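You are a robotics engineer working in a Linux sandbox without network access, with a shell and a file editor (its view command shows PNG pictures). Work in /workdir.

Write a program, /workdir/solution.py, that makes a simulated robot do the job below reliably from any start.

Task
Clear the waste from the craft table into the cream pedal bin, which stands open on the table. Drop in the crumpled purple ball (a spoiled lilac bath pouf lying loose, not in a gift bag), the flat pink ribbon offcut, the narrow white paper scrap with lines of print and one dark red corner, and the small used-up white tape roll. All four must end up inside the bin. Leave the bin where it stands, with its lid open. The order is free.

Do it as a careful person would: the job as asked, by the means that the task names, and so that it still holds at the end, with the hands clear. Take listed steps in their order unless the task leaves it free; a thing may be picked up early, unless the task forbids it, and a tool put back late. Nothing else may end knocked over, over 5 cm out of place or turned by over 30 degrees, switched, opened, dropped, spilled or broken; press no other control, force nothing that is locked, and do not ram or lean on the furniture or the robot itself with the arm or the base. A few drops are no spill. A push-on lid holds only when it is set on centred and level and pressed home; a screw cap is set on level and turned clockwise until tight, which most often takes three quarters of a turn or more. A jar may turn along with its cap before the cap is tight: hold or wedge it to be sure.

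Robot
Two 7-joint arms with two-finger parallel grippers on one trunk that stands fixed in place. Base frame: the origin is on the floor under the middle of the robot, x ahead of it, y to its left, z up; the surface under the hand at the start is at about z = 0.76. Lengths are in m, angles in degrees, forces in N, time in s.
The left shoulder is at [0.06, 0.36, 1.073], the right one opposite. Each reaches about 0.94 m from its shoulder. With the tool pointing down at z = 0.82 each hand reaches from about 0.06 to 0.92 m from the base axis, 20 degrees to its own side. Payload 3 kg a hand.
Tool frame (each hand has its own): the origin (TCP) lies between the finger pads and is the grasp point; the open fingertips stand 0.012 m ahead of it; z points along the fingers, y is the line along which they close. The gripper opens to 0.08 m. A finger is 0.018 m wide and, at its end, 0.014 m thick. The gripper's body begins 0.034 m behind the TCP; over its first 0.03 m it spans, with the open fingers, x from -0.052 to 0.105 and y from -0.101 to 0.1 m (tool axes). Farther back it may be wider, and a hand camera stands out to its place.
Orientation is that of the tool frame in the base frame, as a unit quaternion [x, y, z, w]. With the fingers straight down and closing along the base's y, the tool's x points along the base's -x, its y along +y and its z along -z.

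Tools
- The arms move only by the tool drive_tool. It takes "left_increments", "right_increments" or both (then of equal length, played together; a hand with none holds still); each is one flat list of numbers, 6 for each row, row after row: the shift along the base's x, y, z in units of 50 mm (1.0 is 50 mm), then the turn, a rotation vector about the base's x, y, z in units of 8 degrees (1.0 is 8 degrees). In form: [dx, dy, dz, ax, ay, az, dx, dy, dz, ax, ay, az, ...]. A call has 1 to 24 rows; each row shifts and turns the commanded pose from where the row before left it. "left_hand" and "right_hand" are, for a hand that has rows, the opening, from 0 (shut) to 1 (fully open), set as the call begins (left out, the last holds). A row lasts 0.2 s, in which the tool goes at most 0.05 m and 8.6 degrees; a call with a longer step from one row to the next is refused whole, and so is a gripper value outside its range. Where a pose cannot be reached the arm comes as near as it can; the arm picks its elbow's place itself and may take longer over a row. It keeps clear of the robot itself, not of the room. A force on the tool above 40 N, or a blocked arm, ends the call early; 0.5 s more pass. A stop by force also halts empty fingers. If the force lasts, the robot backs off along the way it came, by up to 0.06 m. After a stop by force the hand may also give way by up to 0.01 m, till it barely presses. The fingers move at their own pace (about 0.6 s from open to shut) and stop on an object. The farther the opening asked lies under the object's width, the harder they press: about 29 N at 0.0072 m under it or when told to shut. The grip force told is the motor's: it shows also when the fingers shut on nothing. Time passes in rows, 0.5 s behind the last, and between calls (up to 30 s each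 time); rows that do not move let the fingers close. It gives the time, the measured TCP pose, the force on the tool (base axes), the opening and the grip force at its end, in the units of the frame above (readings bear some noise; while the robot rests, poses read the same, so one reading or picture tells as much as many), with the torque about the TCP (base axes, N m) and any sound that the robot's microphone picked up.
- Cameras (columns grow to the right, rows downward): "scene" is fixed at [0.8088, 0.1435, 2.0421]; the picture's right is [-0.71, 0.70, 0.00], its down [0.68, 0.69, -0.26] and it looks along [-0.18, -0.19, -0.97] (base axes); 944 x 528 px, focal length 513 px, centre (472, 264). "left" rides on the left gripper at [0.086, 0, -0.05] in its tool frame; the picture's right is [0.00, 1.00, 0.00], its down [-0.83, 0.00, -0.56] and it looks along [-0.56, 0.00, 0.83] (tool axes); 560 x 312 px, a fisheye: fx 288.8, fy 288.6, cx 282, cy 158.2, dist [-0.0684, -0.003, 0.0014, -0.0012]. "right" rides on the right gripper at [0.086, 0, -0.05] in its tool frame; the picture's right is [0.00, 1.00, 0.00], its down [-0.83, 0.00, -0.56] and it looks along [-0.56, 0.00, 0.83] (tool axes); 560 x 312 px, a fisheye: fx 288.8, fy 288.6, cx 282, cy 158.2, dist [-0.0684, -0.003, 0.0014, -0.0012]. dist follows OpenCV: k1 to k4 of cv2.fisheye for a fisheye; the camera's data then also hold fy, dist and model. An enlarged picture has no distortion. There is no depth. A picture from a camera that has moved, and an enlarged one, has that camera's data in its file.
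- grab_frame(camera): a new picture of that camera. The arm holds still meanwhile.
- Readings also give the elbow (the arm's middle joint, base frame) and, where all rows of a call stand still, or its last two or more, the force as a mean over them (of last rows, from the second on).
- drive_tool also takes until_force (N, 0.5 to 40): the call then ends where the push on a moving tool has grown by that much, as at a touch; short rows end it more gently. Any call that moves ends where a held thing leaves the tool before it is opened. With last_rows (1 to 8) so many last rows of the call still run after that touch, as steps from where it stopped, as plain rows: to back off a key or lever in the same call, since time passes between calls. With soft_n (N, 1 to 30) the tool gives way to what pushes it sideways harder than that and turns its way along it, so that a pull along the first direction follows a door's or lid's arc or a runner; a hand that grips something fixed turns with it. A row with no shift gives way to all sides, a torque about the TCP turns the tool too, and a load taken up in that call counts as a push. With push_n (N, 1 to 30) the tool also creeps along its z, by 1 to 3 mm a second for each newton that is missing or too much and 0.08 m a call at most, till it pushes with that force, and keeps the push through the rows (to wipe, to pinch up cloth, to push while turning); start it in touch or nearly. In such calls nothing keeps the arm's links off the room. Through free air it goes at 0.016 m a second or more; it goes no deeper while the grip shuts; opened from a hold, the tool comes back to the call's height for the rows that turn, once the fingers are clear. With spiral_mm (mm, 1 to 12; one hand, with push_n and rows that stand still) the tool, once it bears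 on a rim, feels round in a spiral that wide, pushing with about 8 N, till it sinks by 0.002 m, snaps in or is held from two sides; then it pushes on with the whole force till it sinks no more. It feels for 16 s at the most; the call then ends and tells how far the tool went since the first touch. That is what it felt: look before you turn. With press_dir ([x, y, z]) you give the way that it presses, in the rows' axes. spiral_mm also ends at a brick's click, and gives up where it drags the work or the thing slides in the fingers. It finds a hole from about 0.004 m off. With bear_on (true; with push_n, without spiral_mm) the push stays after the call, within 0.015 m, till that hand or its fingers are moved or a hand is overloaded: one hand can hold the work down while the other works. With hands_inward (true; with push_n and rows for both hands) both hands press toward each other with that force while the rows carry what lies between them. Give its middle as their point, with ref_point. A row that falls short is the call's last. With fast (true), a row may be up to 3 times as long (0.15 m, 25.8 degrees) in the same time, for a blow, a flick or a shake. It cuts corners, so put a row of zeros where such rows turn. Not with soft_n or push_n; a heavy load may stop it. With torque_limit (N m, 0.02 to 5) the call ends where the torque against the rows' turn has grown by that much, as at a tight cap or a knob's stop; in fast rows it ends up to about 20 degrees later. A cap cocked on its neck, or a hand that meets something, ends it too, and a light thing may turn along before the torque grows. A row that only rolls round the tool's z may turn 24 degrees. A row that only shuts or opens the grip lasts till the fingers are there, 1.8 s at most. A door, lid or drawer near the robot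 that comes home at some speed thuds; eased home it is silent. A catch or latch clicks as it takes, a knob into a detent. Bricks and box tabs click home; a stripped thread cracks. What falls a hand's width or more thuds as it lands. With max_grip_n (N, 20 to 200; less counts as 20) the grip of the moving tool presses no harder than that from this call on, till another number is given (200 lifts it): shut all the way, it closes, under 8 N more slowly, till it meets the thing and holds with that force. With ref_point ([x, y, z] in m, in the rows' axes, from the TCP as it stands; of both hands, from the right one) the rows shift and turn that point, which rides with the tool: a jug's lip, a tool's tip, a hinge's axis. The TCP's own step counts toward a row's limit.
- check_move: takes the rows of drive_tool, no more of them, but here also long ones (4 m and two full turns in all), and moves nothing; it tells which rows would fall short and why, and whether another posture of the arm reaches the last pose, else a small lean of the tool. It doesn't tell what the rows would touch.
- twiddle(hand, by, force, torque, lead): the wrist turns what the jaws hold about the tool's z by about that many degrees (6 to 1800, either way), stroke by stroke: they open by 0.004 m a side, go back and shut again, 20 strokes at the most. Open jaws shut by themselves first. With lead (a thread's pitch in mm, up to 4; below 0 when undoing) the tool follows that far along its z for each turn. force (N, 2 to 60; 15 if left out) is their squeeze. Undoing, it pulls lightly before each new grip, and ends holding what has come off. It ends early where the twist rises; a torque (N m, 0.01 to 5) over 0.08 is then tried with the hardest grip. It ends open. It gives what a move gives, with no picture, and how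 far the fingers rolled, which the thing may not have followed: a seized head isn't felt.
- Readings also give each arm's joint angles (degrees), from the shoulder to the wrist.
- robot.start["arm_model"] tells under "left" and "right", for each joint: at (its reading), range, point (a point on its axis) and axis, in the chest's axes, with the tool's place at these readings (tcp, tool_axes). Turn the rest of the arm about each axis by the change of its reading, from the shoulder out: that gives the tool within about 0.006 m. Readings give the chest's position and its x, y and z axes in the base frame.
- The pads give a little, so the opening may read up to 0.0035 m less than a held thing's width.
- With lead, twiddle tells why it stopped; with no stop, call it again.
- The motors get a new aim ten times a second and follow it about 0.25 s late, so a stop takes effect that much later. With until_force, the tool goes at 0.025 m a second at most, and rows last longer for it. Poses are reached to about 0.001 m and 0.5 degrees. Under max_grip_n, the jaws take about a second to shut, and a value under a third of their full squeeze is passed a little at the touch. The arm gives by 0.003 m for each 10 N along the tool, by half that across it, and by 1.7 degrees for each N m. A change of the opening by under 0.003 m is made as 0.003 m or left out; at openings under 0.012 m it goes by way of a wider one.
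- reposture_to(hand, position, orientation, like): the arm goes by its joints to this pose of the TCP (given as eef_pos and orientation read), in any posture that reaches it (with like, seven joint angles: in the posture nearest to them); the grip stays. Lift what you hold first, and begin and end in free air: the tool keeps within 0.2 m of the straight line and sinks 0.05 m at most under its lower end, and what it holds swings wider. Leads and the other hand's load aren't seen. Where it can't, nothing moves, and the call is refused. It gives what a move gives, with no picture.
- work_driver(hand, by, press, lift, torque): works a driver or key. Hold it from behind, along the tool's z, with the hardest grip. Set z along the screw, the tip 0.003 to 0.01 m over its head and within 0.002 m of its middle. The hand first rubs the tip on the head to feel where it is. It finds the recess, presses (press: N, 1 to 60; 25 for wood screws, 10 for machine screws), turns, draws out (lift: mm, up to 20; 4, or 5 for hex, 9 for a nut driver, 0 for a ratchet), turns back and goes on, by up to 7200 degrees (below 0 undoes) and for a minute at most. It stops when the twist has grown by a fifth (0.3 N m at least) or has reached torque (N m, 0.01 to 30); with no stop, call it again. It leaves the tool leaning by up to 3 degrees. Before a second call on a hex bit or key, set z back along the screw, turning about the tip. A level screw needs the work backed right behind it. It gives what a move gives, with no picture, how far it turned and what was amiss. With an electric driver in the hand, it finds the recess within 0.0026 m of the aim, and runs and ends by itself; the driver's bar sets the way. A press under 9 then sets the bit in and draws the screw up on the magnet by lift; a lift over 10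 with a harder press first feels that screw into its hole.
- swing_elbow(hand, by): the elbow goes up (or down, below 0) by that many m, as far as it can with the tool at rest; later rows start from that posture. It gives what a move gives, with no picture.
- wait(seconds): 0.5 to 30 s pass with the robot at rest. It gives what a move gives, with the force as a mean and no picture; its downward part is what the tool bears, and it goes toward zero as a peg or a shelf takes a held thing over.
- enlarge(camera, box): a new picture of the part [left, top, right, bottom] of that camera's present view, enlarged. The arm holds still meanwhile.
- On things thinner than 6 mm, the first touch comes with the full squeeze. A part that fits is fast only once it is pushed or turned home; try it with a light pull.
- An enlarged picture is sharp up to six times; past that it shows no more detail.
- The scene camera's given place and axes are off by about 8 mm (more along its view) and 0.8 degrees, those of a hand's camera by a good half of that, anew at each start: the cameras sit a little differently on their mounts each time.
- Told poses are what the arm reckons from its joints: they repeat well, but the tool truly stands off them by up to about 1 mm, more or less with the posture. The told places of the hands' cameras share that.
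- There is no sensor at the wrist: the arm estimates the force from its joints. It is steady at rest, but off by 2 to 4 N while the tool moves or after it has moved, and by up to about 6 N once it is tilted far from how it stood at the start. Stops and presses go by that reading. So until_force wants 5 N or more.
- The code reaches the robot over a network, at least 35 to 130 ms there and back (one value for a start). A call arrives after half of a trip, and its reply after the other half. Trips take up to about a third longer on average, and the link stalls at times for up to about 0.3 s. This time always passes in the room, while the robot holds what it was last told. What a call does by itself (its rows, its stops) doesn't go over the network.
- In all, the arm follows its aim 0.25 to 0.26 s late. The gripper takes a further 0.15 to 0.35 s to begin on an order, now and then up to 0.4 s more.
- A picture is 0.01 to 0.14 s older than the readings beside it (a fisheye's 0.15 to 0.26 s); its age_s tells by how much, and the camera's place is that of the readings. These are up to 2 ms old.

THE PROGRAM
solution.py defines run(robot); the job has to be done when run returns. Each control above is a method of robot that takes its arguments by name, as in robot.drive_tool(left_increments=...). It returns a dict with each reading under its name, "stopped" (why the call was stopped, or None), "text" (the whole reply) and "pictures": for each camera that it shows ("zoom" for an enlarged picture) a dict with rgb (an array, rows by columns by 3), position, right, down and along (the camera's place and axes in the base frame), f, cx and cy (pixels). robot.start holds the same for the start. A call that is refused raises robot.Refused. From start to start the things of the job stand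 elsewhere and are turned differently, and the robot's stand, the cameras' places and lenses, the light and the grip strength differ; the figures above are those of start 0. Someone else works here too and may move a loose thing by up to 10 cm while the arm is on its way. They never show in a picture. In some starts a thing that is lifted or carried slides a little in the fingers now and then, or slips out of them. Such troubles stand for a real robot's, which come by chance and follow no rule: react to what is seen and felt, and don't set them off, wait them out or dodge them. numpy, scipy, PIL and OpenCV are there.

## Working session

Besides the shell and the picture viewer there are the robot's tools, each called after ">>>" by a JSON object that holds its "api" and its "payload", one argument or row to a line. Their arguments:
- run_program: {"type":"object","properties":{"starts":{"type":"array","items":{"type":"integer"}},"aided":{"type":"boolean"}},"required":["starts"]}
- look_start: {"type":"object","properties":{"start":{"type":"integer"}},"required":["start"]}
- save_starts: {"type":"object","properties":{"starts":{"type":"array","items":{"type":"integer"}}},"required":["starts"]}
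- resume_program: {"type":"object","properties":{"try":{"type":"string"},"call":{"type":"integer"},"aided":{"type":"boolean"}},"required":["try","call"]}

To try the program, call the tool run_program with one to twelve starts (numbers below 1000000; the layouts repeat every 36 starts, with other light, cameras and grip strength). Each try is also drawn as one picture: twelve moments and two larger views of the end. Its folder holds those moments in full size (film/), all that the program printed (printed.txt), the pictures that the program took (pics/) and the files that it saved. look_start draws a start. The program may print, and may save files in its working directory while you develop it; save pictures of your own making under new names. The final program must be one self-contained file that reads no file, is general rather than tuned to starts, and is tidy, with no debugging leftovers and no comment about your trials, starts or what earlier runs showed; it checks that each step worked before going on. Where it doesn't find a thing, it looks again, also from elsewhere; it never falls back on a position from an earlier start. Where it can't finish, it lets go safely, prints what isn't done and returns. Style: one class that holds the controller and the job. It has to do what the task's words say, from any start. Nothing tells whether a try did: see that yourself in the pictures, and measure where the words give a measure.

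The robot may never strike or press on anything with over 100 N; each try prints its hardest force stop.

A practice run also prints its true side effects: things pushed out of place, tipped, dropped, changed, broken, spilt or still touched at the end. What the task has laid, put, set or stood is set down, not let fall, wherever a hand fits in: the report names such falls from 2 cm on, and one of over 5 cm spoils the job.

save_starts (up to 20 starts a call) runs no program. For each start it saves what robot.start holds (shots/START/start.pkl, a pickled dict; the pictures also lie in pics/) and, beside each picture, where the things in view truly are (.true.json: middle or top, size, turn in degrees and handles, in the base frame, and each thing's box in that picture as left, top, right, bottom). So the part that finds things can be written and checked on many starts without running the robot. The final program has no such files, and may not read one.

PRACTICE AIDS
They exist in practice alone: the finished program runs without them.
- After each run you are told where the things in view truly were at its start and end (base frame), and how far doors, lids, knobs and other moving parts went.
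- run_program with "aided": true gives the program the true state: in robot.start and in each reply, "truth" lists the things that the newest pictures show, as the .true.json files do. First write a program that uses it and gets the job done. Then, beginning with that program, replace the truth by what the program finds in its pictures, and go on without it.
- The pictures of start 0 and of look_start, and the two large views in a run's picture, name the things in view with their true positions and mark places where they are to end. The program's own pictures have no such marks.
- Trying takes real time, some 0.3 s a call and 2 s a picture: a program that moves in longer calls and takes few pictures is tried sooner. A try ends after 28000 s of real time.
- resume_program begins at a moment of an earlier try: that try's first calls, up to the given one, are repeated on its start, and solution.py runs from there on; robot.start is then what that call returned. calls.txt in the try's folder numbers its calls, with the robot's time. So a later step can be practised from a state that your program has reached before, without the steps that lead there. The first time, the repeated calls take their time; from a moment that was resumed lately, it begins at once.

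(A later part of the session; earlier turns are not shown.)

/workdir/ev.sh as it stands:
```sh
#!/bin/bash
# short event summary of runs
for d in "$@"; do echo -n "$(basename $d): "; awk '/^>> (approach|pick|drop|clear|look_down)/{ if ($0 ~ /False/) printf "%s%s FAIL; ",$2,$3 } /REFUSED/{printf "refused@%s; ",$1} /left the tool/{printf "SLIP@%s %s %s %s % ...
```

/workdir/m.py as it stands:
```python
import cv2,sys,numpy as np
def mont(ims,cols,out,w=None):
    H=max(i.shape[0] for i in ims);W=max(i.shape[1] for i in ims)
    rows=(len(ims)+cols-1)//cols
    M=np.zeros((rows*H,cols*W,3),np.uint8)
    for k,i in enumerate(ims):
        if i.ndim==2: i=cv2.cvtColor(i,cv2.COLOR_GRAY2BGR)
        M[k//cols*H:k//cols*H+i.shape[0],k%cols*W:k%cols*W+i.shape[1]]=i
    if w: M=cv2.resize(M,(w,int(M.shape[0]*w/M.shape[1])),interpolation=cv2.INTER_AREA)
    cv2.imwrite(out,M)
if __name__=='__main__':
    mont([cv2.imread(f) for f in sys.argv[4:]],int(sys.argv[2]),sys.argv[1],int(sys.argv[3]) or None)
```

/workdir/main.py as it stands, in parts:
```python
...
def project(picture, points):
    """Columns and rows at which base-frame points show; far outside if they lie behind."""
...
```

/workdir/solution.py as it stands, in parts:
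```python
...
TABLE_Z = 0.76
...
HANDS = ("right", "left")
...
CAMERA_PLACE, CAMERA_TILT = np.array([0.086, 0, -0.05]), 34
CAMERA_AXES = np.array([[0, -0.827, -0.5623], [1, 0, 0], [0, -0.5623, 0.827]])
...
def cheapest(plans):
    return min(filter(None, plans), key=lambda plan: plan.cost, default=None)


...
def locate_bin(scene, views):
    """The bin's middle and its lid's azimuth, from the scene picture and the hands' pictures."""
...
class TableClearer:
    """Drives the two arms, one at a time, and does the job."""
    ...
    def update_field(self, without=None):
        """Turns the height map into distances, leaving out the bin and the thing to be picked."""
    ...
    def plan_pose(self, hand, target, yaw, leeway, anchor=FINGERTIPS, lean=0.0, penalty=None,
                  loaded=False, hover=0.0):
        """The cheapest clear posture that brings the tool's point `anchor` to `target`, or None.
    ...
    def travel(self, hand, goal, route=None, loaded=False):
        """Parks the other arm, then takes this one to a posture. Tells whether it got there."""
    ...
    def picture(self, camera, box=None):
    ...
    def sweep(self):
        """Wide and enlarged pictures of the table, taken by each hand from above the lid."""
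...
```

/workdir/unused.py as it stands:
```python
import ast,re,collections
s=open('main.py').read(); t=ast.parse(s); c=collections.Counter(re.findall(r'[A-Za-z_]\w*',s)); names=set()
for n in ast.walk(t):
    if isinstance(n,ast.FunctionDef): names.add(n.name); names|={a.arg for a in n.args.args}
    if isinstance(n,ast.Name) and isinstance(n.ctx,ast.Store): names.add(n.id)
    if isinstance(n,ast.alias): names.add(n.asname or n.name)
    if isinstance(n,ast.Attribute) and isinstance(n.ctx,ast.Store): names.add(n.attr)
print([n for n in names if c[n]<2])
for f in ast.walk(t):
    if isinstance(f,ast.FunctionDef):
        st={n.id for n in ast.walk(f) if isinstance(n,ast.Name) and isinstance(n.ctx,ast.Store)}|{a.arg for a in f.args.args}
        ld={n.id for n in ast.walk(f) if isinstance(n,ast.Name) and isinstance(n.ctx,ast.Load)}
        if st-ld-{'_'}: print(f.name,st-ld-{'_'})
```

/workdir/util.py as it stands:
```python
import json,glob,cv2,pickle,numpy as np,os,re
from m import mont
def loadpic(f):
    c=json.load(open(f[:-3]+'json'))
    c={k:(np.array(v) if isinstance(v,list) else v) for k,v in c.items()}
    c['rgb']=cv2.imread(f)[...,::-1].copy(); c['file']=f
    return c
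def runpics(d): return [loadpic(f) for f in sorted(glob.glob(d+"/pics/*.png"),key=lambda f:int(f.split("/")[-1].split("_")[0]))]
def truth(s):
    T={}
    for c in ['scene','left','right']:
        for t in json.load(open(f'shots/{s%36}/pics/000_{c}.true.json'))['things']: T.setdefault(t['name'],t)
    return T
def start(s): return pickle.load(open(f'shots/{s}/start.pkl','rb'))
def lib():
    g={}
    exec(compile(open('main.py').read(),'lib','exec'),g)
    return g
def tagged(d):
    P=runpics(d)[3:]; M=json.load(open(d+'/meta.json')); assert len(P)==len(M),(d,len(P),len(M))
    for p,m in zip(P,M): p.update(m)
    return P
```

>>> {"api": "run_program", "payload": {
  "starts": [3,10,14,19]
}}

```text
start 3: the program ran to its end; ended at 445 s after 282 calls; force stops 0; side effects: none; picture: runs/024_start3/film.png
truly, at the start (base frame, m): packed bath pouf middle [0.552, -0.321, 0.772], turned 0.0 degrees; pedal bin middle [0.544, 0.004, 0.933], turned 4.0 degrees; paper scrap middle [0.733, -0.352, 0.761], its own corners [[0.779, -0.316, 0.76], [0.674, -0.35, 0.76], [0.686, -0.388, 0.76], [0.791, -0.354, 0.76]], 100% lying open; ribbon offcut middle [0.74, -0.217, 0.762]; tape roll middle [0.691, 0.224, 0.769], turned -145.0 degrees; pedal bin lid middle [0.534, 0.152, 1.234], turned to 94.0 degrees (shut 0.0, open 94.0); empty gift bag back handle middle [0.515, -0.548, 1.007], turned -88.0 degrees; empty gift bag front handle middle [0.515, -0.581, 1.001], turned -90.0 degrees
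truly, at the end (base frame, m): packed bath pouf middle [0.598, 0.056, 0.795], turned -147.0 degrees; pedal bin middle [0.544, 0.004, 0.933], turned 4.0 degrees; paper scrap middle [0.524, -0.06, 0.803], its own corners [[0.561, -0.043, 0.784], [0.485, -0.044, 0.791], [0.487, -0.084, 0.797], [0.559, -0.082, 0.788]], 82% lying open; tape roll middle [0.541, 0.002, 0.794], turned -70.0 degrees
truly, parts that move: pedal bin lid turns from 0 (shut) to 94 (open) degrees: 94 at the start, 94 to 94 on the way, 94 at the end; spray button slides from 0 (shut) to 4 (open) mm: -0 at the start, -0 to -0 on the way, -0 at the end; pedal turns from 0 (shut) to 6 (open) degrees: -0 at the start, -0 to -0 on the way, -0 at the end; turntable plate turns from 0 (shut) to 360 (open) degrees: 0 at the start, 0 to 0 on the way, 0 at the end
All four things were dropped into the bin, and none is seen on the table.

start 10: the program ran to its end; ended at 513 s after 328 calls; force stops 0; side effects: none; picture: runs/024_start10/film.png
truly, at the start (base frame, m): packed bath pouf middle [0.452, -0.021, 0.772], turned 0.0 degrees; pedal bin middle [0.379, 0.238, 0.932], turned 158.0 degrees; paper scrap middle [0.633, -0.052, 0.761], its own corners [[0.679, -0.016, 0.76], [0.574, -0.05, 0.76], [0.586, -0.088, 0.76], [0.691, -0.054, 0.76]], 100% lying open; ribbon offcut middle [0.64, 0.083, 0.762]; tape roll middle [0.538, 0.568, 0.769], turned -97.0 degrees; pedal bin lid middle [0.323, 0.101, 1.234], turned to 94.0 degrees (shut 0.0, open 94.0); empty gift bag back handle middle [0.415, -0.248, 1.007], turned -88.0 degrees; empty gift bag front handle middle [0.415, -0.281, 1.001], turned -90.0 degrees
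truly, at the end (base frame, m): packed bath pouf middle [0.343, 0.175, 0.795], turned -171.0 degrees; pedal bin middle [0.379, 0.238, 0.932], turned 158.0 degrees; paper scrap middle [0.36, 0.273, 0.796], its own corners [[0.362, 0.314, 0.784], [0.388, 0.264, 0.821], [0.351, 0.248, 0.825], [0.326, 0.297, 0.787]], 63% lying open; tape roll middle [0.378, 0.239, 0.793], turned 68.0 degrees
truly, parts that move: pedal bin lid turns from 0 (shut) to 94 (open) degrees: 94 at the start, 94 to 94 on the way, 94 at the end; spray button slides from 0 (shut) to 4 (open) mm: -0 at the start, -0 to -0 on the way, -0 at the end; turntable plate turns from 0 (shut) to 360 (open) degrees: 0 at the start, 0 to 0 on the way, 0 at the end; pedal turns from 0 (shut) to 6 (open) degrees: -0 at the start, -0 to -0 on the way, -0 at the end
All four things were dropped into the bin, and none is seen on the table.

start 14: the program ran to its end; ended at 501 s after 319 calls; force stops 0; side effects: none; picture: runs/024_start14/film.png
truly, at the start (base frame, m): packed bath pouf middle [0.652, -0.321, 0.772], turned 0.0 degrees; pedal bin middle [0.574, 0.019, 0.932], turned 129.0 degrees; paper scrap middle [0.833, -0.352, 0.761], its own corners [[0.879, -0.316, 0.76], [0.774, -0.35, 0.76], [0.786, -0.388, 0.76], [0.891, -0.354, 0.76]], 100% lying open; ribbon offcut middle [0.84, -0.217, 0.762]; tape roll middle [0.811, 0.246, 0.769], turned -50.0 degrees; pedal bin lid middle [0.459, -0.074, 1.234], turned to 94.0 degrees (shut 0.0, open 94.0)
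truly, at the end (base frame, m): packed bath pouf middle [0.555, 0.07, 0.796], turned 12.0 degrees; pedal bin middle [0.574, 0.019, 0.932], turned 129.0 degrees; paper scrap middle [0.592, 0.091, 0.79], its own corners [[0.629, 0.122, 0.786], [0.547, 0.1, 0.785], [0.555, 0.061, 0.784], [0.637, 0.083, 0.784]], 88% lying open; tape roll middle [0.56, -0.073, 0.793], turned 174.0 degrees
truly, parts that move: pedal bin lid turns from 0 (shut) to 94 (open) degrees: 94 at the start, 94 to 94 on the way, 94 at the end; turntable plate turns from 0 (shut) to 360 (open) degrees: 0 at the start, 0 to 0 on the way, 0 at the end; spray button slides from 0 (shut) to 4 (open) mm: -0 at the start, -0 to -0 on the way, -0 at the end; pedal turns from 0 (shut) to 6 (open) degrees: -0 at the start, -0 to -0 on the way, -0 at the end
All four things were dropped into the bin, and none is seen on the table.

start 19: the program ran to its end; ended at 500 s after 321 calls; force stops 0; side effects: none; picture: runs/024_start19/film.png
truly, at the start (base frame, m): packed bath pouf middle [0.602, -0.271, 0.772], turned 0.0 degrees; pedal bin middle [0.503, 0.028, 0.932], turned 11.0 degrees; paper scrap middle [0.783, -0.302, 0.761], its own corners [[0.829, -0.266, 0.76], [0.724, -0.3, 0.76], [0.736, -0.338, 0.76], [0.841, -0.304, 0.76]], 100% lying open; ribbon offcut middle [0.79, -0.167, 0.762]; tape roll middle [0.794, 0.341, 0.769], turned 34.0 degrees; pedal bin lid middle [0.474, 0.173, 1.234], turned to 94.0 degrees (shut 0.0, open 94.0); empty gift bag back handle middle [0.565, -0.498, 1.007], turned -88.0 degrees; empty gift bag front handle middle [0.565, -0.531, 1.001], turned -90.0 degrees
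truly, at the end (base frame, m): packed bath pouf middle [0.521, 0.107, 0.796], turned 73.0 degrees; pedal bin middle [0.503, 0.028, 0.932], turned 11.0 degrees; paper scrap middle [0.52, 0.077, 0.802], its own corners [[0.478, 0.067, 0.794], [0.559, 0.065, 0.784], [0.561, 0.089, 0.815], [0.487, 0.094, 0.821]], 58% lying open; tape roll middle [0.504, 0.045, 0.796], turned 2.0 degrees
truly, parts that move: pedal bin lid turns from 0 (shut) to 94 (open) degrees: 94 at the start, 94 to 94 on the way, 94 at the end; spray button slides from 0 (shut) to 4 (open) mm: -0 at the start, -0 to -0 on the way, -0 at the end; turntable plate turns from 0 (shut) to 360 (open) degrees: 0 at the start, 0 to 0 on the way, 0 at the end; pedal turns from 0 (shut) to 6 (open) degrees: -0 at the start, -0 to -0 on the way, -0 at the end
All four things were dropped into the bin, and none is seen on the table.
```

```bash
cd /workdir; bash ev.sh runs/024_*; for d in runs/024_*; do echo $d; awk '/^>> SLID/{print; n=$3; want[n]=1} /^>> find/{for(n in want) if (want[n] && index($0,"(\047" n "\047, 1, [(")) {print "     ", substr($0,1,70); want[n]=0}}' $d/log.txt; done
```

```text
024_start10: room0.007@77; clear('ribbon', FAIL; clear('pouf', FAIL; room0.008@132; room0.007@133; clear('paper', FAIL; clear('tape', FAIL; noroute; cpu 60
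024_start14: clear('ribbon', FAIL; room0.011@93; clear('pouf', FAIL; room0.010@119; room0.010@120; clear('paper', FAIL; clear('tape', FAIL; SLIP@204 [ 0.655 -0.297 0.843]; drop('pouf', FAIL; clear('pouf', FAIL; cpu 56
024_start19: clear('ribbon', FAIL; clear('pouf', FAIL; clear('paper', FAIL; clear('tape', FAIL; pick('ribbon', FAIL; clear('ribbon', FAIL; approach('paper', FAIL; clear('paper', FAIL; approach('tape', FAIL; clear('tape', FAIL; cpu 63
024_start3: clear('ribbon', FAIL; clear('pouf', FAIL; clear('paper', FAIL; clear('tape', FAIL; cpu 51
runs/024_start10
>> SLID ribbon [0.643 0.081] aim [array([0.566, 0.017])]
>> SLID pouf [ 0.451 -0.018] aim [array([ 0.357, -0.052])]
>> SLID paper [ 0.634 -0.052] aim [array([ 0.54 , -0.086])]
>> SLID tape [0.539 0.567] aim [array([0.462, 0.631])]
      >> find ('ribbon', 1, [(array([0.567, 0.018]), 146, 1.0), (array([0.56
      >> find ('pouf', 1, [(array([ 0.364, -0.053]), 86, 1.0), (array([ 0.36
      >> find ('paper', 1, [(array([ 0.539, -0.084]), 16, 1.0)])
      >> find ('tape', 1, [(array([0.465, 0.625]), 0, 1.0)])
runs/024_start14
>> SLID ribbon [ 0.842 -0.222] aim [array([ 0.765, -0.286])]
>> SLID pouf [ 0.653 -0.326] aim [array([ 0.739, -0.276])]
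>> SLID paper [ 0.829 -0.348] aim [array([ 0.735, -0.314])]
>> SLID tape [0.814 0.243] aim [array([0.737, 0.307])]
      >> find ('ribbon', 1, [(array([ 0.795, -0.279]), 84, 1.0), (array([ 0.
      >> find ('pouf', 1, [(array([ 0.654, -0.248]), 96, 1.0), (array([ 0.65
      >> find ('paper', 1, [(array([ 0.74, -0.33]), 3, 1.0)])
      >> find ('tape', 1, [(array([0.736, 0.311]), 0, 1.0)])
runs/024_start19
>> SLID ribbon [ 0.792 -0.164] aim [array([ 0.716, -0.228])]
>> SLID pouf [ 0.604 -0.271] aim [array([ 0.69 , -0.221])]
>> SLID paper [ 0.784 -0.302] aim [array([ 0.684, -0.302])]
>> SLID tape [0.795 0.339] aim [array([0.745, 0.426])]
      >> find ('ribbon', 1, [(array([ 0.733, -0.229]), 103, 0.97), (array([ 
      >> find ('pouf', 1, [(array([ 0.645, -0.222]), 97, 1.0), (array([ 0.64
      >> find ('paper', 1, [(array([ 0.684, -0.299]), 21, 1.0)])
      >> find ('tape', 1, [(array([0.746, 0.423]), 0, 1.0)])
runs/024_start3
>> SLID ribbon [ 0.748 -0.215] aim [array([ 0.661, -0.265])]
>> SLID pouf [ 0.548 -0.318] aim [array([ 0.449, -0.335])]
>> SLID paper [ 0.74  -0.353] aim [array([ 0.641, -0.336])]
>> SLID tape [0.694 0.219] aim [array([0.617, 0.284])]
      >> find ('ribbon', 1, [(array([ 0.655, -0.261]), 145, 1.0), (array([ 0
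      >> find ('pouf', 1, [(array([ 0.453, -0.342]), 86, 1.0), (array([ 0.45
      >> find ('paper', 1, [(array([ 0.634, -0.343]), 6, 1.0)])
      >> find ('tape', 1, [(array([0.668, 0.239]), 0, 1.0)])
```

```bash
cd /workdir; cp main.py solution.py; python unused.py; awk 'length>100' solution.py | head; grep -n "open(\|pickle\|truth\|imwrite\|import " solution.py; python -c "import solution"
```

```text
['__init__']
2:from types import SimpleNamespace
4:import cv2
5:import numpy as np
6:from scipy import ndimage
7:from scipy.sparse import csgraph
8:from scipy.spatial.transform import Rotation
```

>>> {"api": "run_program", "payload": {
  "starts": [84,85,86,87,88,89,90,91,92,93,94,95]
}}

```text
start 84: the program ran to its end; ended at 276 s after 186 calls; force stops 0; side effects: none; picture: runs/025_start84/film.png
truly, at the start (base frame, m): packed bath pouf middle [0.602, -0.371, 0.772], turned 0.0 degrees; pedal bin middle [0.581, 0.056, 0.932], turned -28.0 degrees; paper scrap middle [0.783, -0.402, 0.761], its own corners [[0.829, -0.366, 0.76], [0.724, -0.4, 0.76], [0.736, -0.438, 0.76], [0.841, -0.404, 0.76]], 100% lying open; ribbon offcut middle [0.79, -0.267, 0.762]; tape roll middle [0.716, 0.368, 0.769], turned -170.0 degrees; pedal bin lid middle [0.651, 0.186, 1.234], turned to 94.0 degrees (shut 0.0, open 94.0)
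truly, at the end (base frame, m): packed bath pouf middle [0.523, 0.064, 0.796], turned -24.0 degrees; pedal bin middle [0.581, 0.056, 0.932], turned -28.0 degrees; paper scrap middle [0.5, 0.099, 0.801], its own corners [[0.497, 0.06, 0.811], [0.538, 0.116, 0.808], [0.515, 0.138, 0.784], [0.472, 0.075, 0.784]], 65% lying open; tape roll middle [0.587, 0.05, 0.793], turned 82.0 degrees
truly, parts that move: pedal bin lid turns from 0 (shut) to 94 (open) degrees: 94 at the start, 94 to 94 on the way, 94 at the end; turntable plate turns from 0 (shut) to 360 (open) degrees: 0 at the start, 0 to 0 on the way, 0 at the end; pedal turns from 0 (shut) to 6 (open) degrees: -0 at the start, -0 to -0 on the way, -0 at the end
All four things were dropped into the bin, and none is seen on the table.

start 85: the program ran to its end; ended at 285 s after 191 calls; force stops 0; side effects: none; picture: runs/025_start85/film.png
truly, at the start (base frame, m): packed bath pouf middle [0.552, -0.221, 0.772], turned 0.0 degrees; pedal bin middle [0.534, 0.094, 0.933], turned 7.0 degrees; paper scrap middle [0.733, -0.252, 0.761], its own corners [[0.779, -0.216, 0.76], [0.674, -0.25, 0.76], [0.686, -0.288, 0.76], [0.791, -0.254, 0.76]], 100% lying open; ribbon offcut middle [0.74, -0.117, 0.762]; tape roll middle [0.67, 0.48, 0.769], turned -61.0 degrees; pedal bin lid middle [0.516, 0.241, 1.234], turned to 94.0 degrees (shut 0.0, open 94.0)
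truly, at the end (base frame, m): packed bath pouf middle [0.474, 0.117, 0.796], turned -43.0 degrees; pedal bin middle [0.534, 0.094, 0.933], turned 7.0 degrees; paper scrap middle [0.496, 0.169, 0.807], its own corners [[0.467, 0.139, 0.811], [0.482, 0.198, 0.832], [0.521, 0.19, 0.834], [0.505, 0.128, 0.811]], 67% lying open; tape roll middle [0.538, 0.112, 0.794], turned -159.0 degrees
truly, parts that move: pedal bin lid turns from 0 (shut) to 94 (open) degrees: 94 at the start, 94 to 94 on the way, 94 at the end; spray button slides from 0 (shut) to 4 (open) mm: -0 at the start, -0 to -0 on the way, -0 at the end; pedal turns from 0 (shut) to 6 (open) degrees: -0 at the start, -0 to -0 on the way, -0 at the end; turntable plate turns from 0 (shut) to 360 (open) degrees: 0 at the start, 0 to 0 on the way, 0 at the end
All four things were dropped into the bin, and none is seen on the table.

start 86: the program ran to its end; ended at 329 s after 214 calls; force stops 0; side effects: none; picture: runs/025_start86/film.png
truly, at the start (base frame, m): packed bath pouf middle [0.652, -0.321, 0.772], turned 0.0 degrees; pedal bin middle [0.574, 0.019, 0.932], turned 129.0 degrees; paper scrap middle [0.833, -0.352, 0.761], its own corners [[0.879, -0.316, 0.76], [0.774, -0.35, 0.76], [0.786, -0.388, 0.76], [0.891, -0.354, 0.76]], 100% lying open; ribbon offcut middle [0.84, -0.217, 0.762]; tape roll middle [0.811, 0.246, 0.769], turned -50.0 degrees; pedal bin lid middle [0.459, -0.074, 1.234], turned to 94.0 degrees (shut 0.0, open 94.0)
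truly, at the end (base frame, m): packed bath pouf middle [0.554, -0.039, 0.796], turned 12.0 degrees; pedal bin middle [0.574, 0.019, 0.932], turned 129.0 degrees; paper scrap middle [0.504, 0.061, 0.799], its own corners [[0.509, 0.021, 0.785], [0.536, 0.08, 0.784], [0.502, 0.102, 0.785], [0.473, 0.037, 0.784]], 74% lying open; tape roll middle [0.582, 0.026, 0.794], turned -30.0 degrees
truly, parts that move: pedal bin lid turns from 0 (shut) to 94 (open) degrees: 94 at the start, 94 to 94 on the way, 94 at the end; spray button slides from 0 (shut) to 4 (open) mm: -0 at the start, -0 to -0 on the way, -0 at the end; turntable plate turns from 0 (shut) to 360 (open) degrees: 0 at the start, 0 to 0 on the way, 0 at the end; pedal turns from 0 (shut) to 6 (open) degrees: -0 at the start, -0 to -0 on the way, -0 at the end
All four things were dropped into the bin, and none is seen on the table.

start 87: the program ran to its end; ended at 340 s after 216 calls; force stops 0; side effects: none; picture: runs/025_start87/film.png
truly, at the start (base frame, m): packed bath pouf middle [0.452, -0.221, 0.772], turned 0.0 degrees; pedal bin middle [0.392, 0.094, 0.932], turned -161.0 degrees; paper scrap middle [0.633, -0.252, 0.761], its own corners [[0.679, -0.216, 0.76], [0.574, -0.25, 0.76], [0.586, -0.288, 0.76], [0.691, -0.254, 0.76]], 100% lying open; ribbon offcut middle [0.64, -0.117, 0.762]; tape roll middle [0.599, 0.321, 0.769], turned -176.0 degrees; pedal bin lid middle [0.441, -0.046, 1.234], turned to 94.0 degrees (shut 0.0, open 94.0)
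truly, at the end (base frame, m): packed bath pouf middle [0.318, 0.119, 0.795], turned 140.0 degrees; pedal bin middle [0.392, 0.094, 0.932], turned -161.0 degrees; paper scrap middle [0.324, 0.05, 0.796], its own corners [[0.31, 0.013, 0.784], [0.303, 0.056, 0.824], [0.342, 0.06, 0.825], [0.349, 0.018, 0.784]], 57% lying open; tape roll middle [0.395, 0.091, 0.793], turned -175.0 degrees
truly, parts that move: pedal bin lid turns from 0 (shut) to 94 (open) degrees: 94 at the start, 94 to 94 on the way, 94 at the end; turntable plate turns from 0 (shut) to 360 (open) degrees: 0 at the start, 0 to 0 on the way, 0 at the end; pedal turns from 0 (shut) to 6 (open) degrees: -0 at the start, -0 to -0 on the way, -0 at the end
All four things were dropped into the bin, and none is seen on the table.

start 88: the program ran to its end; ended at 313 s after 196 calls; force stops 0; side effects: none; picture: runs/025_start88/film.png
truly, at the start (base frame, m): packed bath pouf middle [0.602, -0.271, 0.772], turned 0.0 degrees; pedal bin middle [0.55, 0.109, 0.932], turned -171.0 degrees; paper scrap middle [0.783, -0.302, 0.761], its own corners [[0.829, -0.266, 0.76], [0.724, -0.3, 0.76], [0.736, -0.338, 0.76], [0.841, -0.304, 0.76]], 100% lying open; ribbon offcut middle [0.79, -0.167, 0.762]; tape roll middle [0.762, 0.362, 0.769], turned -100.0 degrees; pedal bin lid middle [0.574, -0.037, 1.234], turned to 94.0 degrees (shut 0.0, open 94.0)
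truly, at the end (base frame, m): packed bath pouf middle [0.577, 0.126, 0.796], turned -118.0 degrees; pedal bin middle [0.55, 0.109, 0.932], turned -171.0 degrees; paper scrap middle [0.513, 0.168, 0.8], its own corners [[0.505, 0.128, 0.786], [0.549, 0.179, 0.784], [0.522, 0.208, 0.785], [0.475, 0.155, 0.787]], 74% lying open; ribbon offcut middle [0.487, 0.14, 0.789]; tape roll middle [0.487, 0.04, 0.806], turned 37.0 degrees
truly, parts that move: pedal bin lid turns from 0 (shut) to 94 (open) degrees: 94 at the start, 94 to 94 on the way, 94 at the end; spray button slides from 0 (shut) to 4 (open) mm: -0 at the start, -0 to -0 on the way, -0 at the end; turntable plate turns from 0 (shut) to 360 (open) degrees: 0 at the start, 0 to 0 on the way, 0 at the end; pedal turns from 0 (shut) to 6 (open) degrees: -0 at the start, -0 to -0 on the way, -0 at the end
All four things were dropped into the bin, and none is seen on the table.

start 89: the program ran to its end; ended at 416 s after 258 calls; force stops 0; side effects: none; picture: runs/025_start89/film.png
truly, at the start (base frame, m): packed bath pouf middle [0.452, -0.021, 0.772], turned 0.0 degrees; pedal bin middle [0.388, 0.28, 0.932], turned -120.0 degrees; paper scrap middle [0.633, -0.052, 0.761], its own corners [[0.679, -0.016, 0.76], [0.574, -0.05, 0.76], [0.586, -0.088, 0.76], [0.691, -0.054, 0.76]], 100% lying open; ribbon offcut middle [0.64, 0.083, 0.762]; tape roll middle [0.523, 0.611, 0.769], turned -40.0 degrees; pedal bin lid middle [0.516, 0.206, 1.234], turned to 94.0 degrees (shut 0.0, open 94.0); empty gift bag back handle middle [0.415, -0.248, 1.007], turned -88.0 degrees; empty gift bag front handle middle [0.415, -0.281, 1.001], turned -90.0 degrees
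truly, at the end (base frame, m): packed bath pouf middle [0.362, 0.348, 0.796], turned 91.0 degrees; pedal bin middle [0.388, 0.28, 0.932], turned -120.0 degrees; paper scrap middle [0.448, 0.325, 0.793], its own corners [[0.406, 0.321, 0.784], [0.471, 0.29, 0.784], [0.49, 0.326, 0.784], [0.417, 0.359, 0.786]], 81% lying open; ribbon offcut middle [0.426, 0.237, 0.789]; tape roll middle [0.387, 0.239, 0.793], turned 33.0 degrees
truly, parts that move: pedal bin lid turns from 0 (shut) to 94 (open) degrees: 94 at the start, 94 to 94 on the way, 94 at the end; spray button slides from 0 (shut) to 4 (open) mm: -0 at the start, -0 to -0 on the way, -0 at the end; turntable plate turns from 0 (shut) to 360 (open) degrees: 0 at the start, 0 to 0 on the way, 0 at the end; pedal turns from 0 (shut) to 6 (open) degrees: -0 at the start, -0 to -0 on the way, -0 at the end
All four things were dropped into the bin, and none is seen on the table.

start 90: the program ran to its end; ended at 297 s after 196 calls; force stops 0; side effects: none; picture: runs/025_start90/film.png
truly, at the start (base frame, m): packed bath pouf middle [0.402, -0.771, 0.772], turned 0.0 degrees; pedal bin middle [0.363, -0.242, 0.932], turned -13.0 degrees; paper scrap middle [0.583, -0.802, 0.761], its own corners [[0.629, -0.766, 0.76], [0.524, -0.8, 0.76], [0.536, -0.838, 0.76], [0.641, -0.804, 0.76]], 100% lying open; ribbon offcut middle [0.59, -0.667, 0.762]; tape roll middle [0.466, -0.047, 0.769], turned -11.0 degrees; pedal bin lid middle [0.397, -0.098, 1.234], turned to 94.0 degrees (shut 0.0, open 94.0)
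truly, at the end (base frame, m): packed bath pouf middle [0.287, -0.221, 0.796], turned 177.0 degrees; pedal bin middle [0.363, -0.242, 0.932], turned -13.0 degrees; paper scrap middle [0.341, -0.152, 0.801], its own corners [[0.3, -0.151, 0.784], [0.344, -0.127, 0.832], [0.369, -0.158, 0.836], [0.32, -0.186, 0.784]], 60% lying open; tape roll middle [0.365, -0.245, 0.793], turned -163.0 degrees
truly, parts that move: pedal bin lid turns from 0 (shut) to 94 (open) degrees: 94 at the start, 94 to 94 on the way, 94 at the end; turntable plate turns from 0 (shut) to 360 (open) degrees: 0 at the start, 0 to 0 on the way, 0 at the end; pedal turns from 0 (shut) to 6 (open) degrees: -0 at the start, -0 to -0 on the way, -0 at the end
All four things were dropped into the bin, and none is seen on the table.

start 91: the program ran to its end; ended at 412 s after 261 calls; force stops 0; side effects: none; picture: runs/025_start91/film.png
truly, at the start (base frame, m): packed bath pouf middle [0.602, -0.271, 0.772], turned 0.0 degrees; pedal bin middle [0.503, 0.028, 0.932], turned 11.0 degrees; paper scrap middle [0.783, -0.302, 0.761], its own corners [[0.829, -0.266, 0.76], [0.724, -0.3, 0.76], [0.736, -0.338, 0.76], [0.841, -0.304, 0.76]], 100% lying open; ribbon offcut middle [0.79, -0.167, 0.762]; tape roll middle [0.794, 0.341, 0.769], turned 34.0 degrees; pedal bin lid middle [0.474, 0.173, 1.234], turned to 94.0 degrees (shut 0.0, open 94.0)
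truly, at the end (base frame, m): packed bath pouf middle [0.555, 0.014, 0.796], turned 2.0 degrees; pedal bin middle [0.503, 0.028, 0.932], turned 11.0 degrees; paper scrap middle [0.443, 0.022, 0.79], its own corners [[0.481, 0.051, 0.784], [0.398, 0.034, 0.788], [0.408, -0.005, 0.784], [0.49, 0.012, 0.784]], 89% lying open; tape roll middle [0.495, 0.024, 0.794], turned 100.0 degrees
truly, parts that move: pedal bin lid turns from 0 (shut) to 94 (open) degrees: 94 at the start, 94 to 94 on the way, 94 at the end; spray button slides from 0 (shut) to 4 (open) mm: -0 at the start, -0 to -0 on the way, -0 at the end; pedal turns from 0 (shut) to 6 (open) degrees: -0 at the start, -0 to -0 on the way, -0 at the end; turntable plate turns from 0 (shut) to 360 (open) degrees: 0 at the start, 0 to 0 on the way, 0 at the end
All four things were dropped into the bin, and none is seen on the table.

start 92: the program ran to its end; ended at 259 s after 178 calls; force stops 0; side effects: none; picture: runs/025_start92/film.png
truly, at the start (base frame, m): packed bath pouf middle [0.552, -0.321, 0.772], turned 0.0 degrees; pedal bin middle [0.462, 0.036, 0.932], turned -31.0 degrees; paper scrap middle [0.733, -0.352, 0.761], its own corners [[0.779, -0.316, 0.76], [0.674, -0.35, 0.76], [0.686, -0.388, 0.76], [0.791, -0.354, 0.76]], 100% lying open; ribbon offcut middle [0.74, -0.217, 0.762]; tape roll middle [0.638, 0.379, 0.769], turned -113.0 degrees; pedal bin lid middle [0.538, 0.163, 1.234], turned to 94.0 degrees (shut 0.0, open 94.0)
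truly, at the end (base frame, m): packed bath pouf middle [0.42, 0.053, 0.796], turned 15.0 degrees; pedal bin middle [0.462, 0.036, 0.932], turned -31.0 degrees; paper scrap middle [0.512, 0.064, 0.79], its own corners [[0.483, 0.03, 0.784], [0.552, 0.055, 0.784], [0.545, 0.084, 0.801], [0.464, 0.064, 0.792]], 78% lying open; ribbon offcut middle [0.462, 0.117, 0.79]; tape roll middle [0.557, 0.062, 0.805], turned 120.0 degrees
truly, parts that move: pedal bin lid turns from 0 (shut) to 94 (open) degrees: 94 at the start, 94 to 94 on the way, 94 at the end; turntable plate turns from 0 (shut) to 360 (open) degrees: 0 at the start, 0 to 0 on the way, 0 at the end; pedal turns from 0 (shut) to 6 (open) degrees: -0 at the start, -0 to -0 on the way, -0 at the end
All four things were dropped into the bin, and none is seen on the table.

start 93: the program ran to its end; ended at 269 s after 177 calls; force stops 0; side effects: none; picture: runs/025_start93/film.png
truly, at the start (base frame, m): packed bath pouf middle [0.552, -0.321, 0.772], turned 0.0 degrees; pedal bin middle [0.494, -0.008, 0.932], turned 2.0 degrees; paper scrap middle [0.733, -0.352, 0.761], its own corners [[0.779, -0.316, 0.76], [0.674, -0.35, 0.76], [0.686, -0.388, 0.76], [0.791, -0.354, 0.76]], 100% lying open; ribbon offcut middle [0.74, -0.217, 0.762]; tape roll middle [0.726, 0.323, 0.769], turned 2.0 degrees; pedal bin lid middle [0.488, 0.14, 1.234], turned to 94.0 degrees (shut 0.0, open 94.0)
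truly, at the end (base frame, m): packed bath pouf middle [0.57, -0.016, 0.795], turned 160.0 degrees; pedal bin middle [0.494, -0.008, 0.932], turned 2.0 degrees; paper scrap middle [0.496, 0.075, 0.787], its own corners [[0.455, 0.056, 0.784], [0.54, 0.054, 0.784], [0.54, 0.094, 0.784], [0.455, 0.096, 0.785]], 90% lying open; ribbon offcut middle [0.449, -0.074, 0.789]; tape roll middle [0.491, -0.003, 0.793], turned 33.0 degrees
truly, parts that move: pedal bin lid turns from 0 (shut) to 94 (open) degrees: 94 at the start, 94 to 94 on the way, 94 at the end; turntable plate turns from 0 (shut) to 360 (open) degrees: 0 at the start, 0 to 0 on the way, 0 at the end; pedal turns from 0 (shut) to 6 (open) degrees: -0 at the start, -0 to -0 on the way, -0 at the end
All four things were dropped into the bin, and none is seen on the table.

start 94: the program ran to its end; ended at 315 s after 207 calls; force stops 0; side effects: none; picture: runs/025_start94/film.png
truly, at the start (base frame, m): packed bath pouf middle [0.452, -0.221, 0.772], turned 0.0 degrees; pedal bin middle [0.383, 0.13, 0.932], turned -172.0 degrees; paper scrap middle [0.633, -0.252, 0.761], its own corners [[0.679, -0.216, 0.76], [0.574, -0.25, 0.76], [0.586, -0.288, 0.76], [0.691, -0.254, 0.76]], 100% lying open; ribbon offcut middle [0.64, -0.117, 0.762]; tape roll middle [0.598, 0.387, 0.769], turned 173.0 degrees; pedal bin lid middle [0.404, -0.016, 1.234], turned to 94.0 degrees (shut 0.0, open 94.0); empty gift bag back handle middle [0.415, -0.448, 1.007], turned -88.0 degrees
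truly, at the end (base frame, m): pedal bin middle [0.383, 0.13, 0.932], turned -172.0 degrees; tape roll middle [0.369, 0.156, 0.793], turned 113.0 degrees
truly, parts that move: pedal bin lid turns from 0 (shut) to 94 (open) degrees: 94 at the start, 94 to 94 on the way, 94 at the end; spray button slides from 0 (shut) to 4 (open) mm: -0 at the start, -0 to -0 on the way, -0 at the end; turntable plate turns from 0 (shut) to 360 (open) degrees: 0 at the start, 0 to 0 on the way, 0 at the end; pedal turns from 0 (shut) to 6 (open) degrees: -0 at the start, -0 to -0 on the way, -0 at the end
All four things were dropped into the bin, and none is seen on the table.

start 95: the program ran to its end; ended at 273 s after 185 calls; force stops 0; side effects: none; picture: runs/025_start95/film.png
truly, at the start (base frame, m): packed bath pouf middle [0.502, -0.271, 0.772], turned 0.0 degrees; pedal bin middle [0.426, 0.069, 0.932], turned -74.0 degrees; paper scrap middle [0.683, -0.302, 0.761], its own corners [[0.729, -0.266, 0.76], [0.624, -0.3, 0.76], [0.636, -0.338, 0.76], [0.741, -0.304, 0.76]], 100% lying open; ribbon offcut middle [0.69, -0.167, 0.762]; tape roll middle [0.722, 0.421, 0.769], turned 13.0 degrees; pedal bin lid middle [0.568, 0.111, 1.234], turned to 94.0 degrees (shut 0.0, open 94.0)
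truly, at the end (base frame, m): packed bath pouf middle [0.361, 0.062, 0.796], turned 13.0 degrees; pedal bin middle [0.426, 0.069, 0.932], turned -74.0 degrees; paper scrap middle [0.49, 0.118, 0.798], its own corners [[0.497, 0.079, 0.784], [0.459, 0.116, 0.821], [0.481, 0.147, 0.825], [0.529, 0.103, 0.787]], 66% lying open; ribbon offcut middle [0.453, 0.033, 0.791]; tape roll middle [0.425, 0.073, 0.793], turned -6.0 degrees
truly, parts that move: pedal bin lid turns from 0 (shut) to 94 (open) degrees: 94 at the start, 94 to 94 on the way, 94 at the end; spray button slides from 0 (shut) to 4 (open) mm: -0 at the start, -0 to -0 on the way, -0 at the end; turntable plate turns from 0 (shut) to 360 (open) degrees: 0 at the start, 0 to 0 on the way, 0 at the end; pedal turns from 0 (shut) to 6 (open) degrees: -0 at the start, -0 to -0 on the way, -0 at the end
All four things were dropped into the bin, and none is seen on the table.
```

```bash
cd /workdir; ls runs/025_start94/film; grep -v "reposture_to$\|drive_tool$\|enlarge$\|grab_frame$" runs/025_*/calls.txt | cut -c1-200 | head -20; python - <<'E'
import cv2,glob,json,numpy as np
from util import *
g=lib(); globals().update(g)
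B={84:(.581,.056),85:(.534,.094),86:(.574,.019),87:(.392,.094),90:(.363,-.242),91:(.503,.028),94:(.383,.13)}
rows=[]
for s,c in B.items():
    d='runs/025_start%d'%s
    F=sorted(glob.glob(d+'/film/*.png')); sc=loadpic(sorted(glob.glob(d+'/pics/0*_scene.png'))[-1])
    ims=[]
    for f in F[:12]:
        im=cv2.imread(f)
        if im.shape[:2]!=sc['rgb'].shape[:2]: im=cv2.resize(im,sc['rgb'].shape[1::-1])
        u,v=[int(x) for x in project(sc,np.r_[c,.95])]
        im=np.pad(im,((100,100),(100,100),(0,0)))[v+15:v+185,u+15:u+185]
        ims.append((255*(im/255.)**.5).astype(np.uint8))
    r=np.hstack(ims[4:]); cv2.putText(r,str(s),(2,16),0,.6,(0,255,255),2); rows.append(r)
cv2.imwrite('v/a.png',np.vstack(rows))
E
```

```text
00_0s.png
01_16s.png
02_28s.png
03_47s.png
04_81s.png
05_104s.png
06_138s.png
07_165s.png
08_195s.png
09_229s.png
10_271s.png
11_315s.png
```

View /workdir/v/a.png

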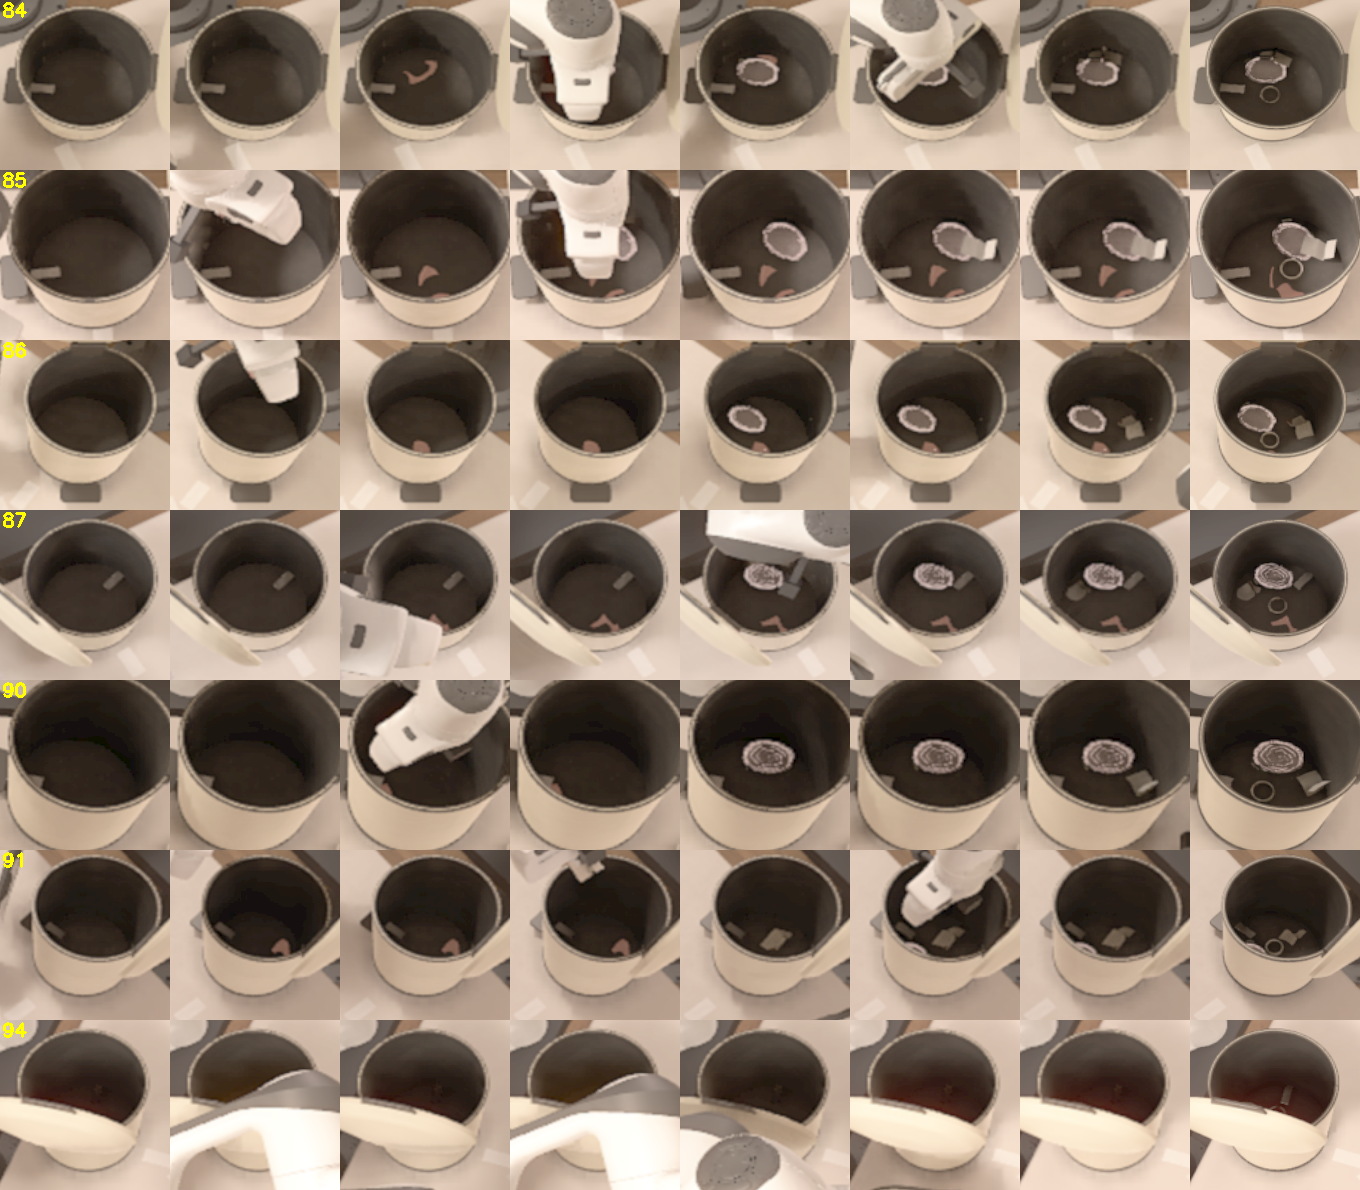

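View /workdir/runs/025_start94/film.png

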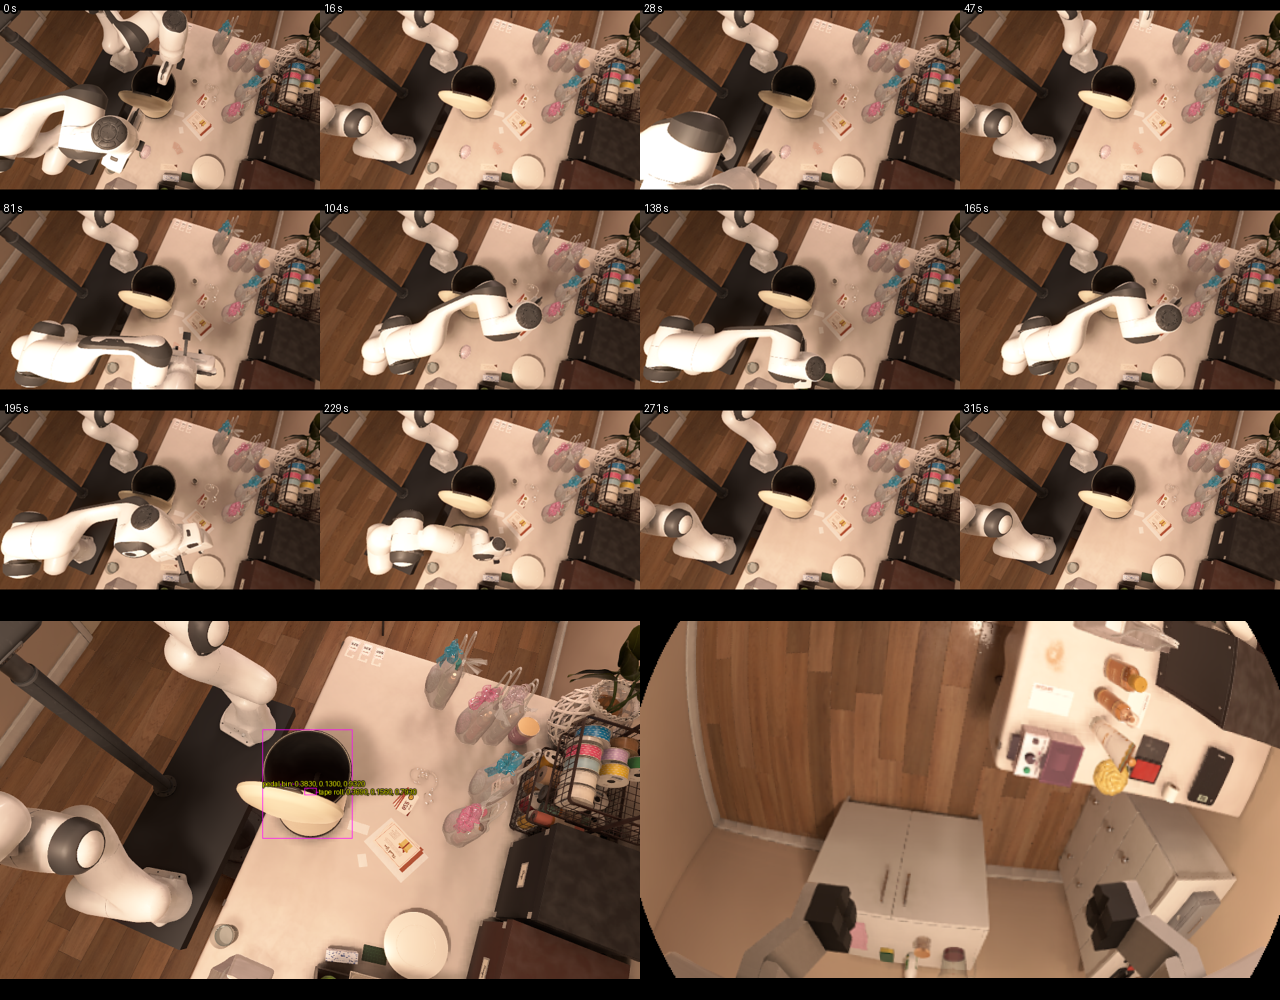

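```bash
cd /workdir; cp solution.py final_solution.py; python - <<'E'
import glob
for d in sorted(glob.glob('runs/025_*')):
    C=[l.split() for l in open(d+'/calls.txt') if l[0].isdigit()]
    s=''
    for c in C[55:]:
        k={'reposture_to':'r','drive_tool':'d','enlarge':'Z','grab_frame':'G'}[c[3]]
        s+=k
    import re,itertools
    out=[];n=int(C[55][0])
    for k,gp in itertools.groupby(s):
        m=len(list(gp)); out.append(k+(str(m) if m>1 else '')+('@%d'%n if k=='d' and m!=2 else '')); n+=m
    print(d[-2:],len(C),' '.join(out))
E
cat final_solution.py > solution.py; cat >> solution.py <<'E'


def run(robot):
    J=TableClearer(robot); print('stopped:',robot.start.get('stopped'))
    J.scene=J.picture('scene'); wide,_=J.sweep(); J.bin=locate_bin(J.scene,wide); J.heights[:]=0.3; J.table_front=0.1; J.update_field()
    views=[J.plan_pose(h,np.r_[J.bin[0],TABLE_Z+.03],0,((0.02,0.02,0.08,999,5,5),(0.02,0.02,0.1,90,15,15)),CAMERA_PLACE+0.6*CAMERA_AXES[:,2],-CAMERA_TILT) for h in HANDS]
    v=cheapest(views); print(J.travel(v.hand,v.joints))
    cv2.imwrite('into_bin.png',J.picture(v.hand,(182,58,382,258))['rgb'][...,::-1])
E
tail -1 runs/025_start94/calls.txt; tail -1 runs/025_start90/calls.txt
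```

```text
84 186 r5 Z r2 G d2 G d4@68 r6 d3@78 r2 Z r3 G d2 G d4@91 r7 d3@102 r5 Z r8 G d2 G d5@123 r10 d3@138 r10 Z r3 G d2 G d4@159 r8 d3@171 r6 Z7
85 191 r5 Z r3 G d2 G d4@69 r4 d3@77 r2 Z r4 G d2 G d4@91 r7 d3@102 r2 Z r7 G d2 G d5@119 r9 d3@133 r8 Z r2 G d2 G d@151 r3 Z r4 G d2 G d4@164 r9 d3@177 r6 Z6
86 214 r4 Z r3 G d2 G d4@68 r10 d3@82 r8 Z r7 G d2 G d4@105 r14 d3@123 r6 Z r10 G d2 G d5@147 r13 d3@165 r12 Z r6 G d2 G d4@191 r5 d3@200 r5 Z7
87 216 Z r3 Z r3 G d2 G d4@68 r12 d3@84 r9 Z r6 G d2 G d4@107 r12 d3@123 r10 Z r5 G d2 G d5@146 r16 d3@167 r13 Z r4 G d2 G d4@192 r5 d3@201 r5 Z8
88 196 r2 Z r3 G d2 G d4@66 r6 d3@76 r4 Z r5 G d2 G d4@93 r11 d3@108 r10 Z r9 G d2 G d5@135 r14 d3@154 r9 Z r2 G d2 G d4@173 r6 d3@183 r5 Z6
89 258 r6 Z r13 G d2 G d5@80 r6 Z r12 G d2 G d5@108 r4 Z r7 G d2 G d5@129 r11 d3@145 r5 Z r3 G d2 G d4@161 r7 d3@172 r8 Z r14 G d2 G d4@202 r11 d3@217 r7 Z r3 G d2 G d4@235 r7 d3@246 r3 Z7
90 196 r3 Z r10 G d2 G d4@74 r8 d3@86 r5 Z r2 G d2 G d4@101 r7 d3@112 r4 Z r6 G d2 G d5@130 r8 d3@143 r7 Z r6 G d2 G d4@164 r11 d3@179 r9 Z6
91 261 Z r6 Z r3 G d2 G d4@71 r5 d3@80 r3 Z r2 G d2 G d5@93 r2 Z r8 G d2 G d5@113 r10 d3@128 r8 Z r2 G d2 G d4@146 r d@151 r6 Z r6 G d2 G d4@169 r5 d3@178 r11 Z r6 G d2 G d@203 r6 Z r4 G d2 G d5@219 r4 Z r4 G d2 G d4@237 r5 d3@246 r6 Z7
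92 178 r3 Z r2 G d2 G d4@66 r6 d3@76 r3 Z r3 G d2 G d4@90 r8 d3@102 r3 Z r7 G d2 G d5@120 r10 d3@135 r8 Z r2 G d2 G d4@153 r8 d3@165 r5 Z6
93 177 r4 Z r2 G d2 G d4@67 r5 d3@76 r3 Z r3 G d2 G d4@90 r3 d3@97 r3 Z r7 G d2 G d5@115 r7 d3@127 r8 Z r5 G d2 G d4@148 r10 d3@162 r6 Z7
94 207 Z r3 Z r3 G d2 G d4@68 r8 d3@80 r5 Z r4 G d2 G d4@97 r16 d3@117 r9 Z r9 G d2 G d5@143 r14 d3@162 r11 Z r3 G d2 G d4@184 r5 d3@193 r5 Z7
95 185 r2 Z r3 G d2 G d4@66 r7 d3@77 r4 Z r5 G d2 G d4@94 r5 d3@103 r4 Z r9 G d2 G d5@124 r9 d3@138 r9 Z r2 G d2 G d4@157 r10 d3@171 r6 Z6
207 314.9 s enlarge
196 297.2 s enlarge
```

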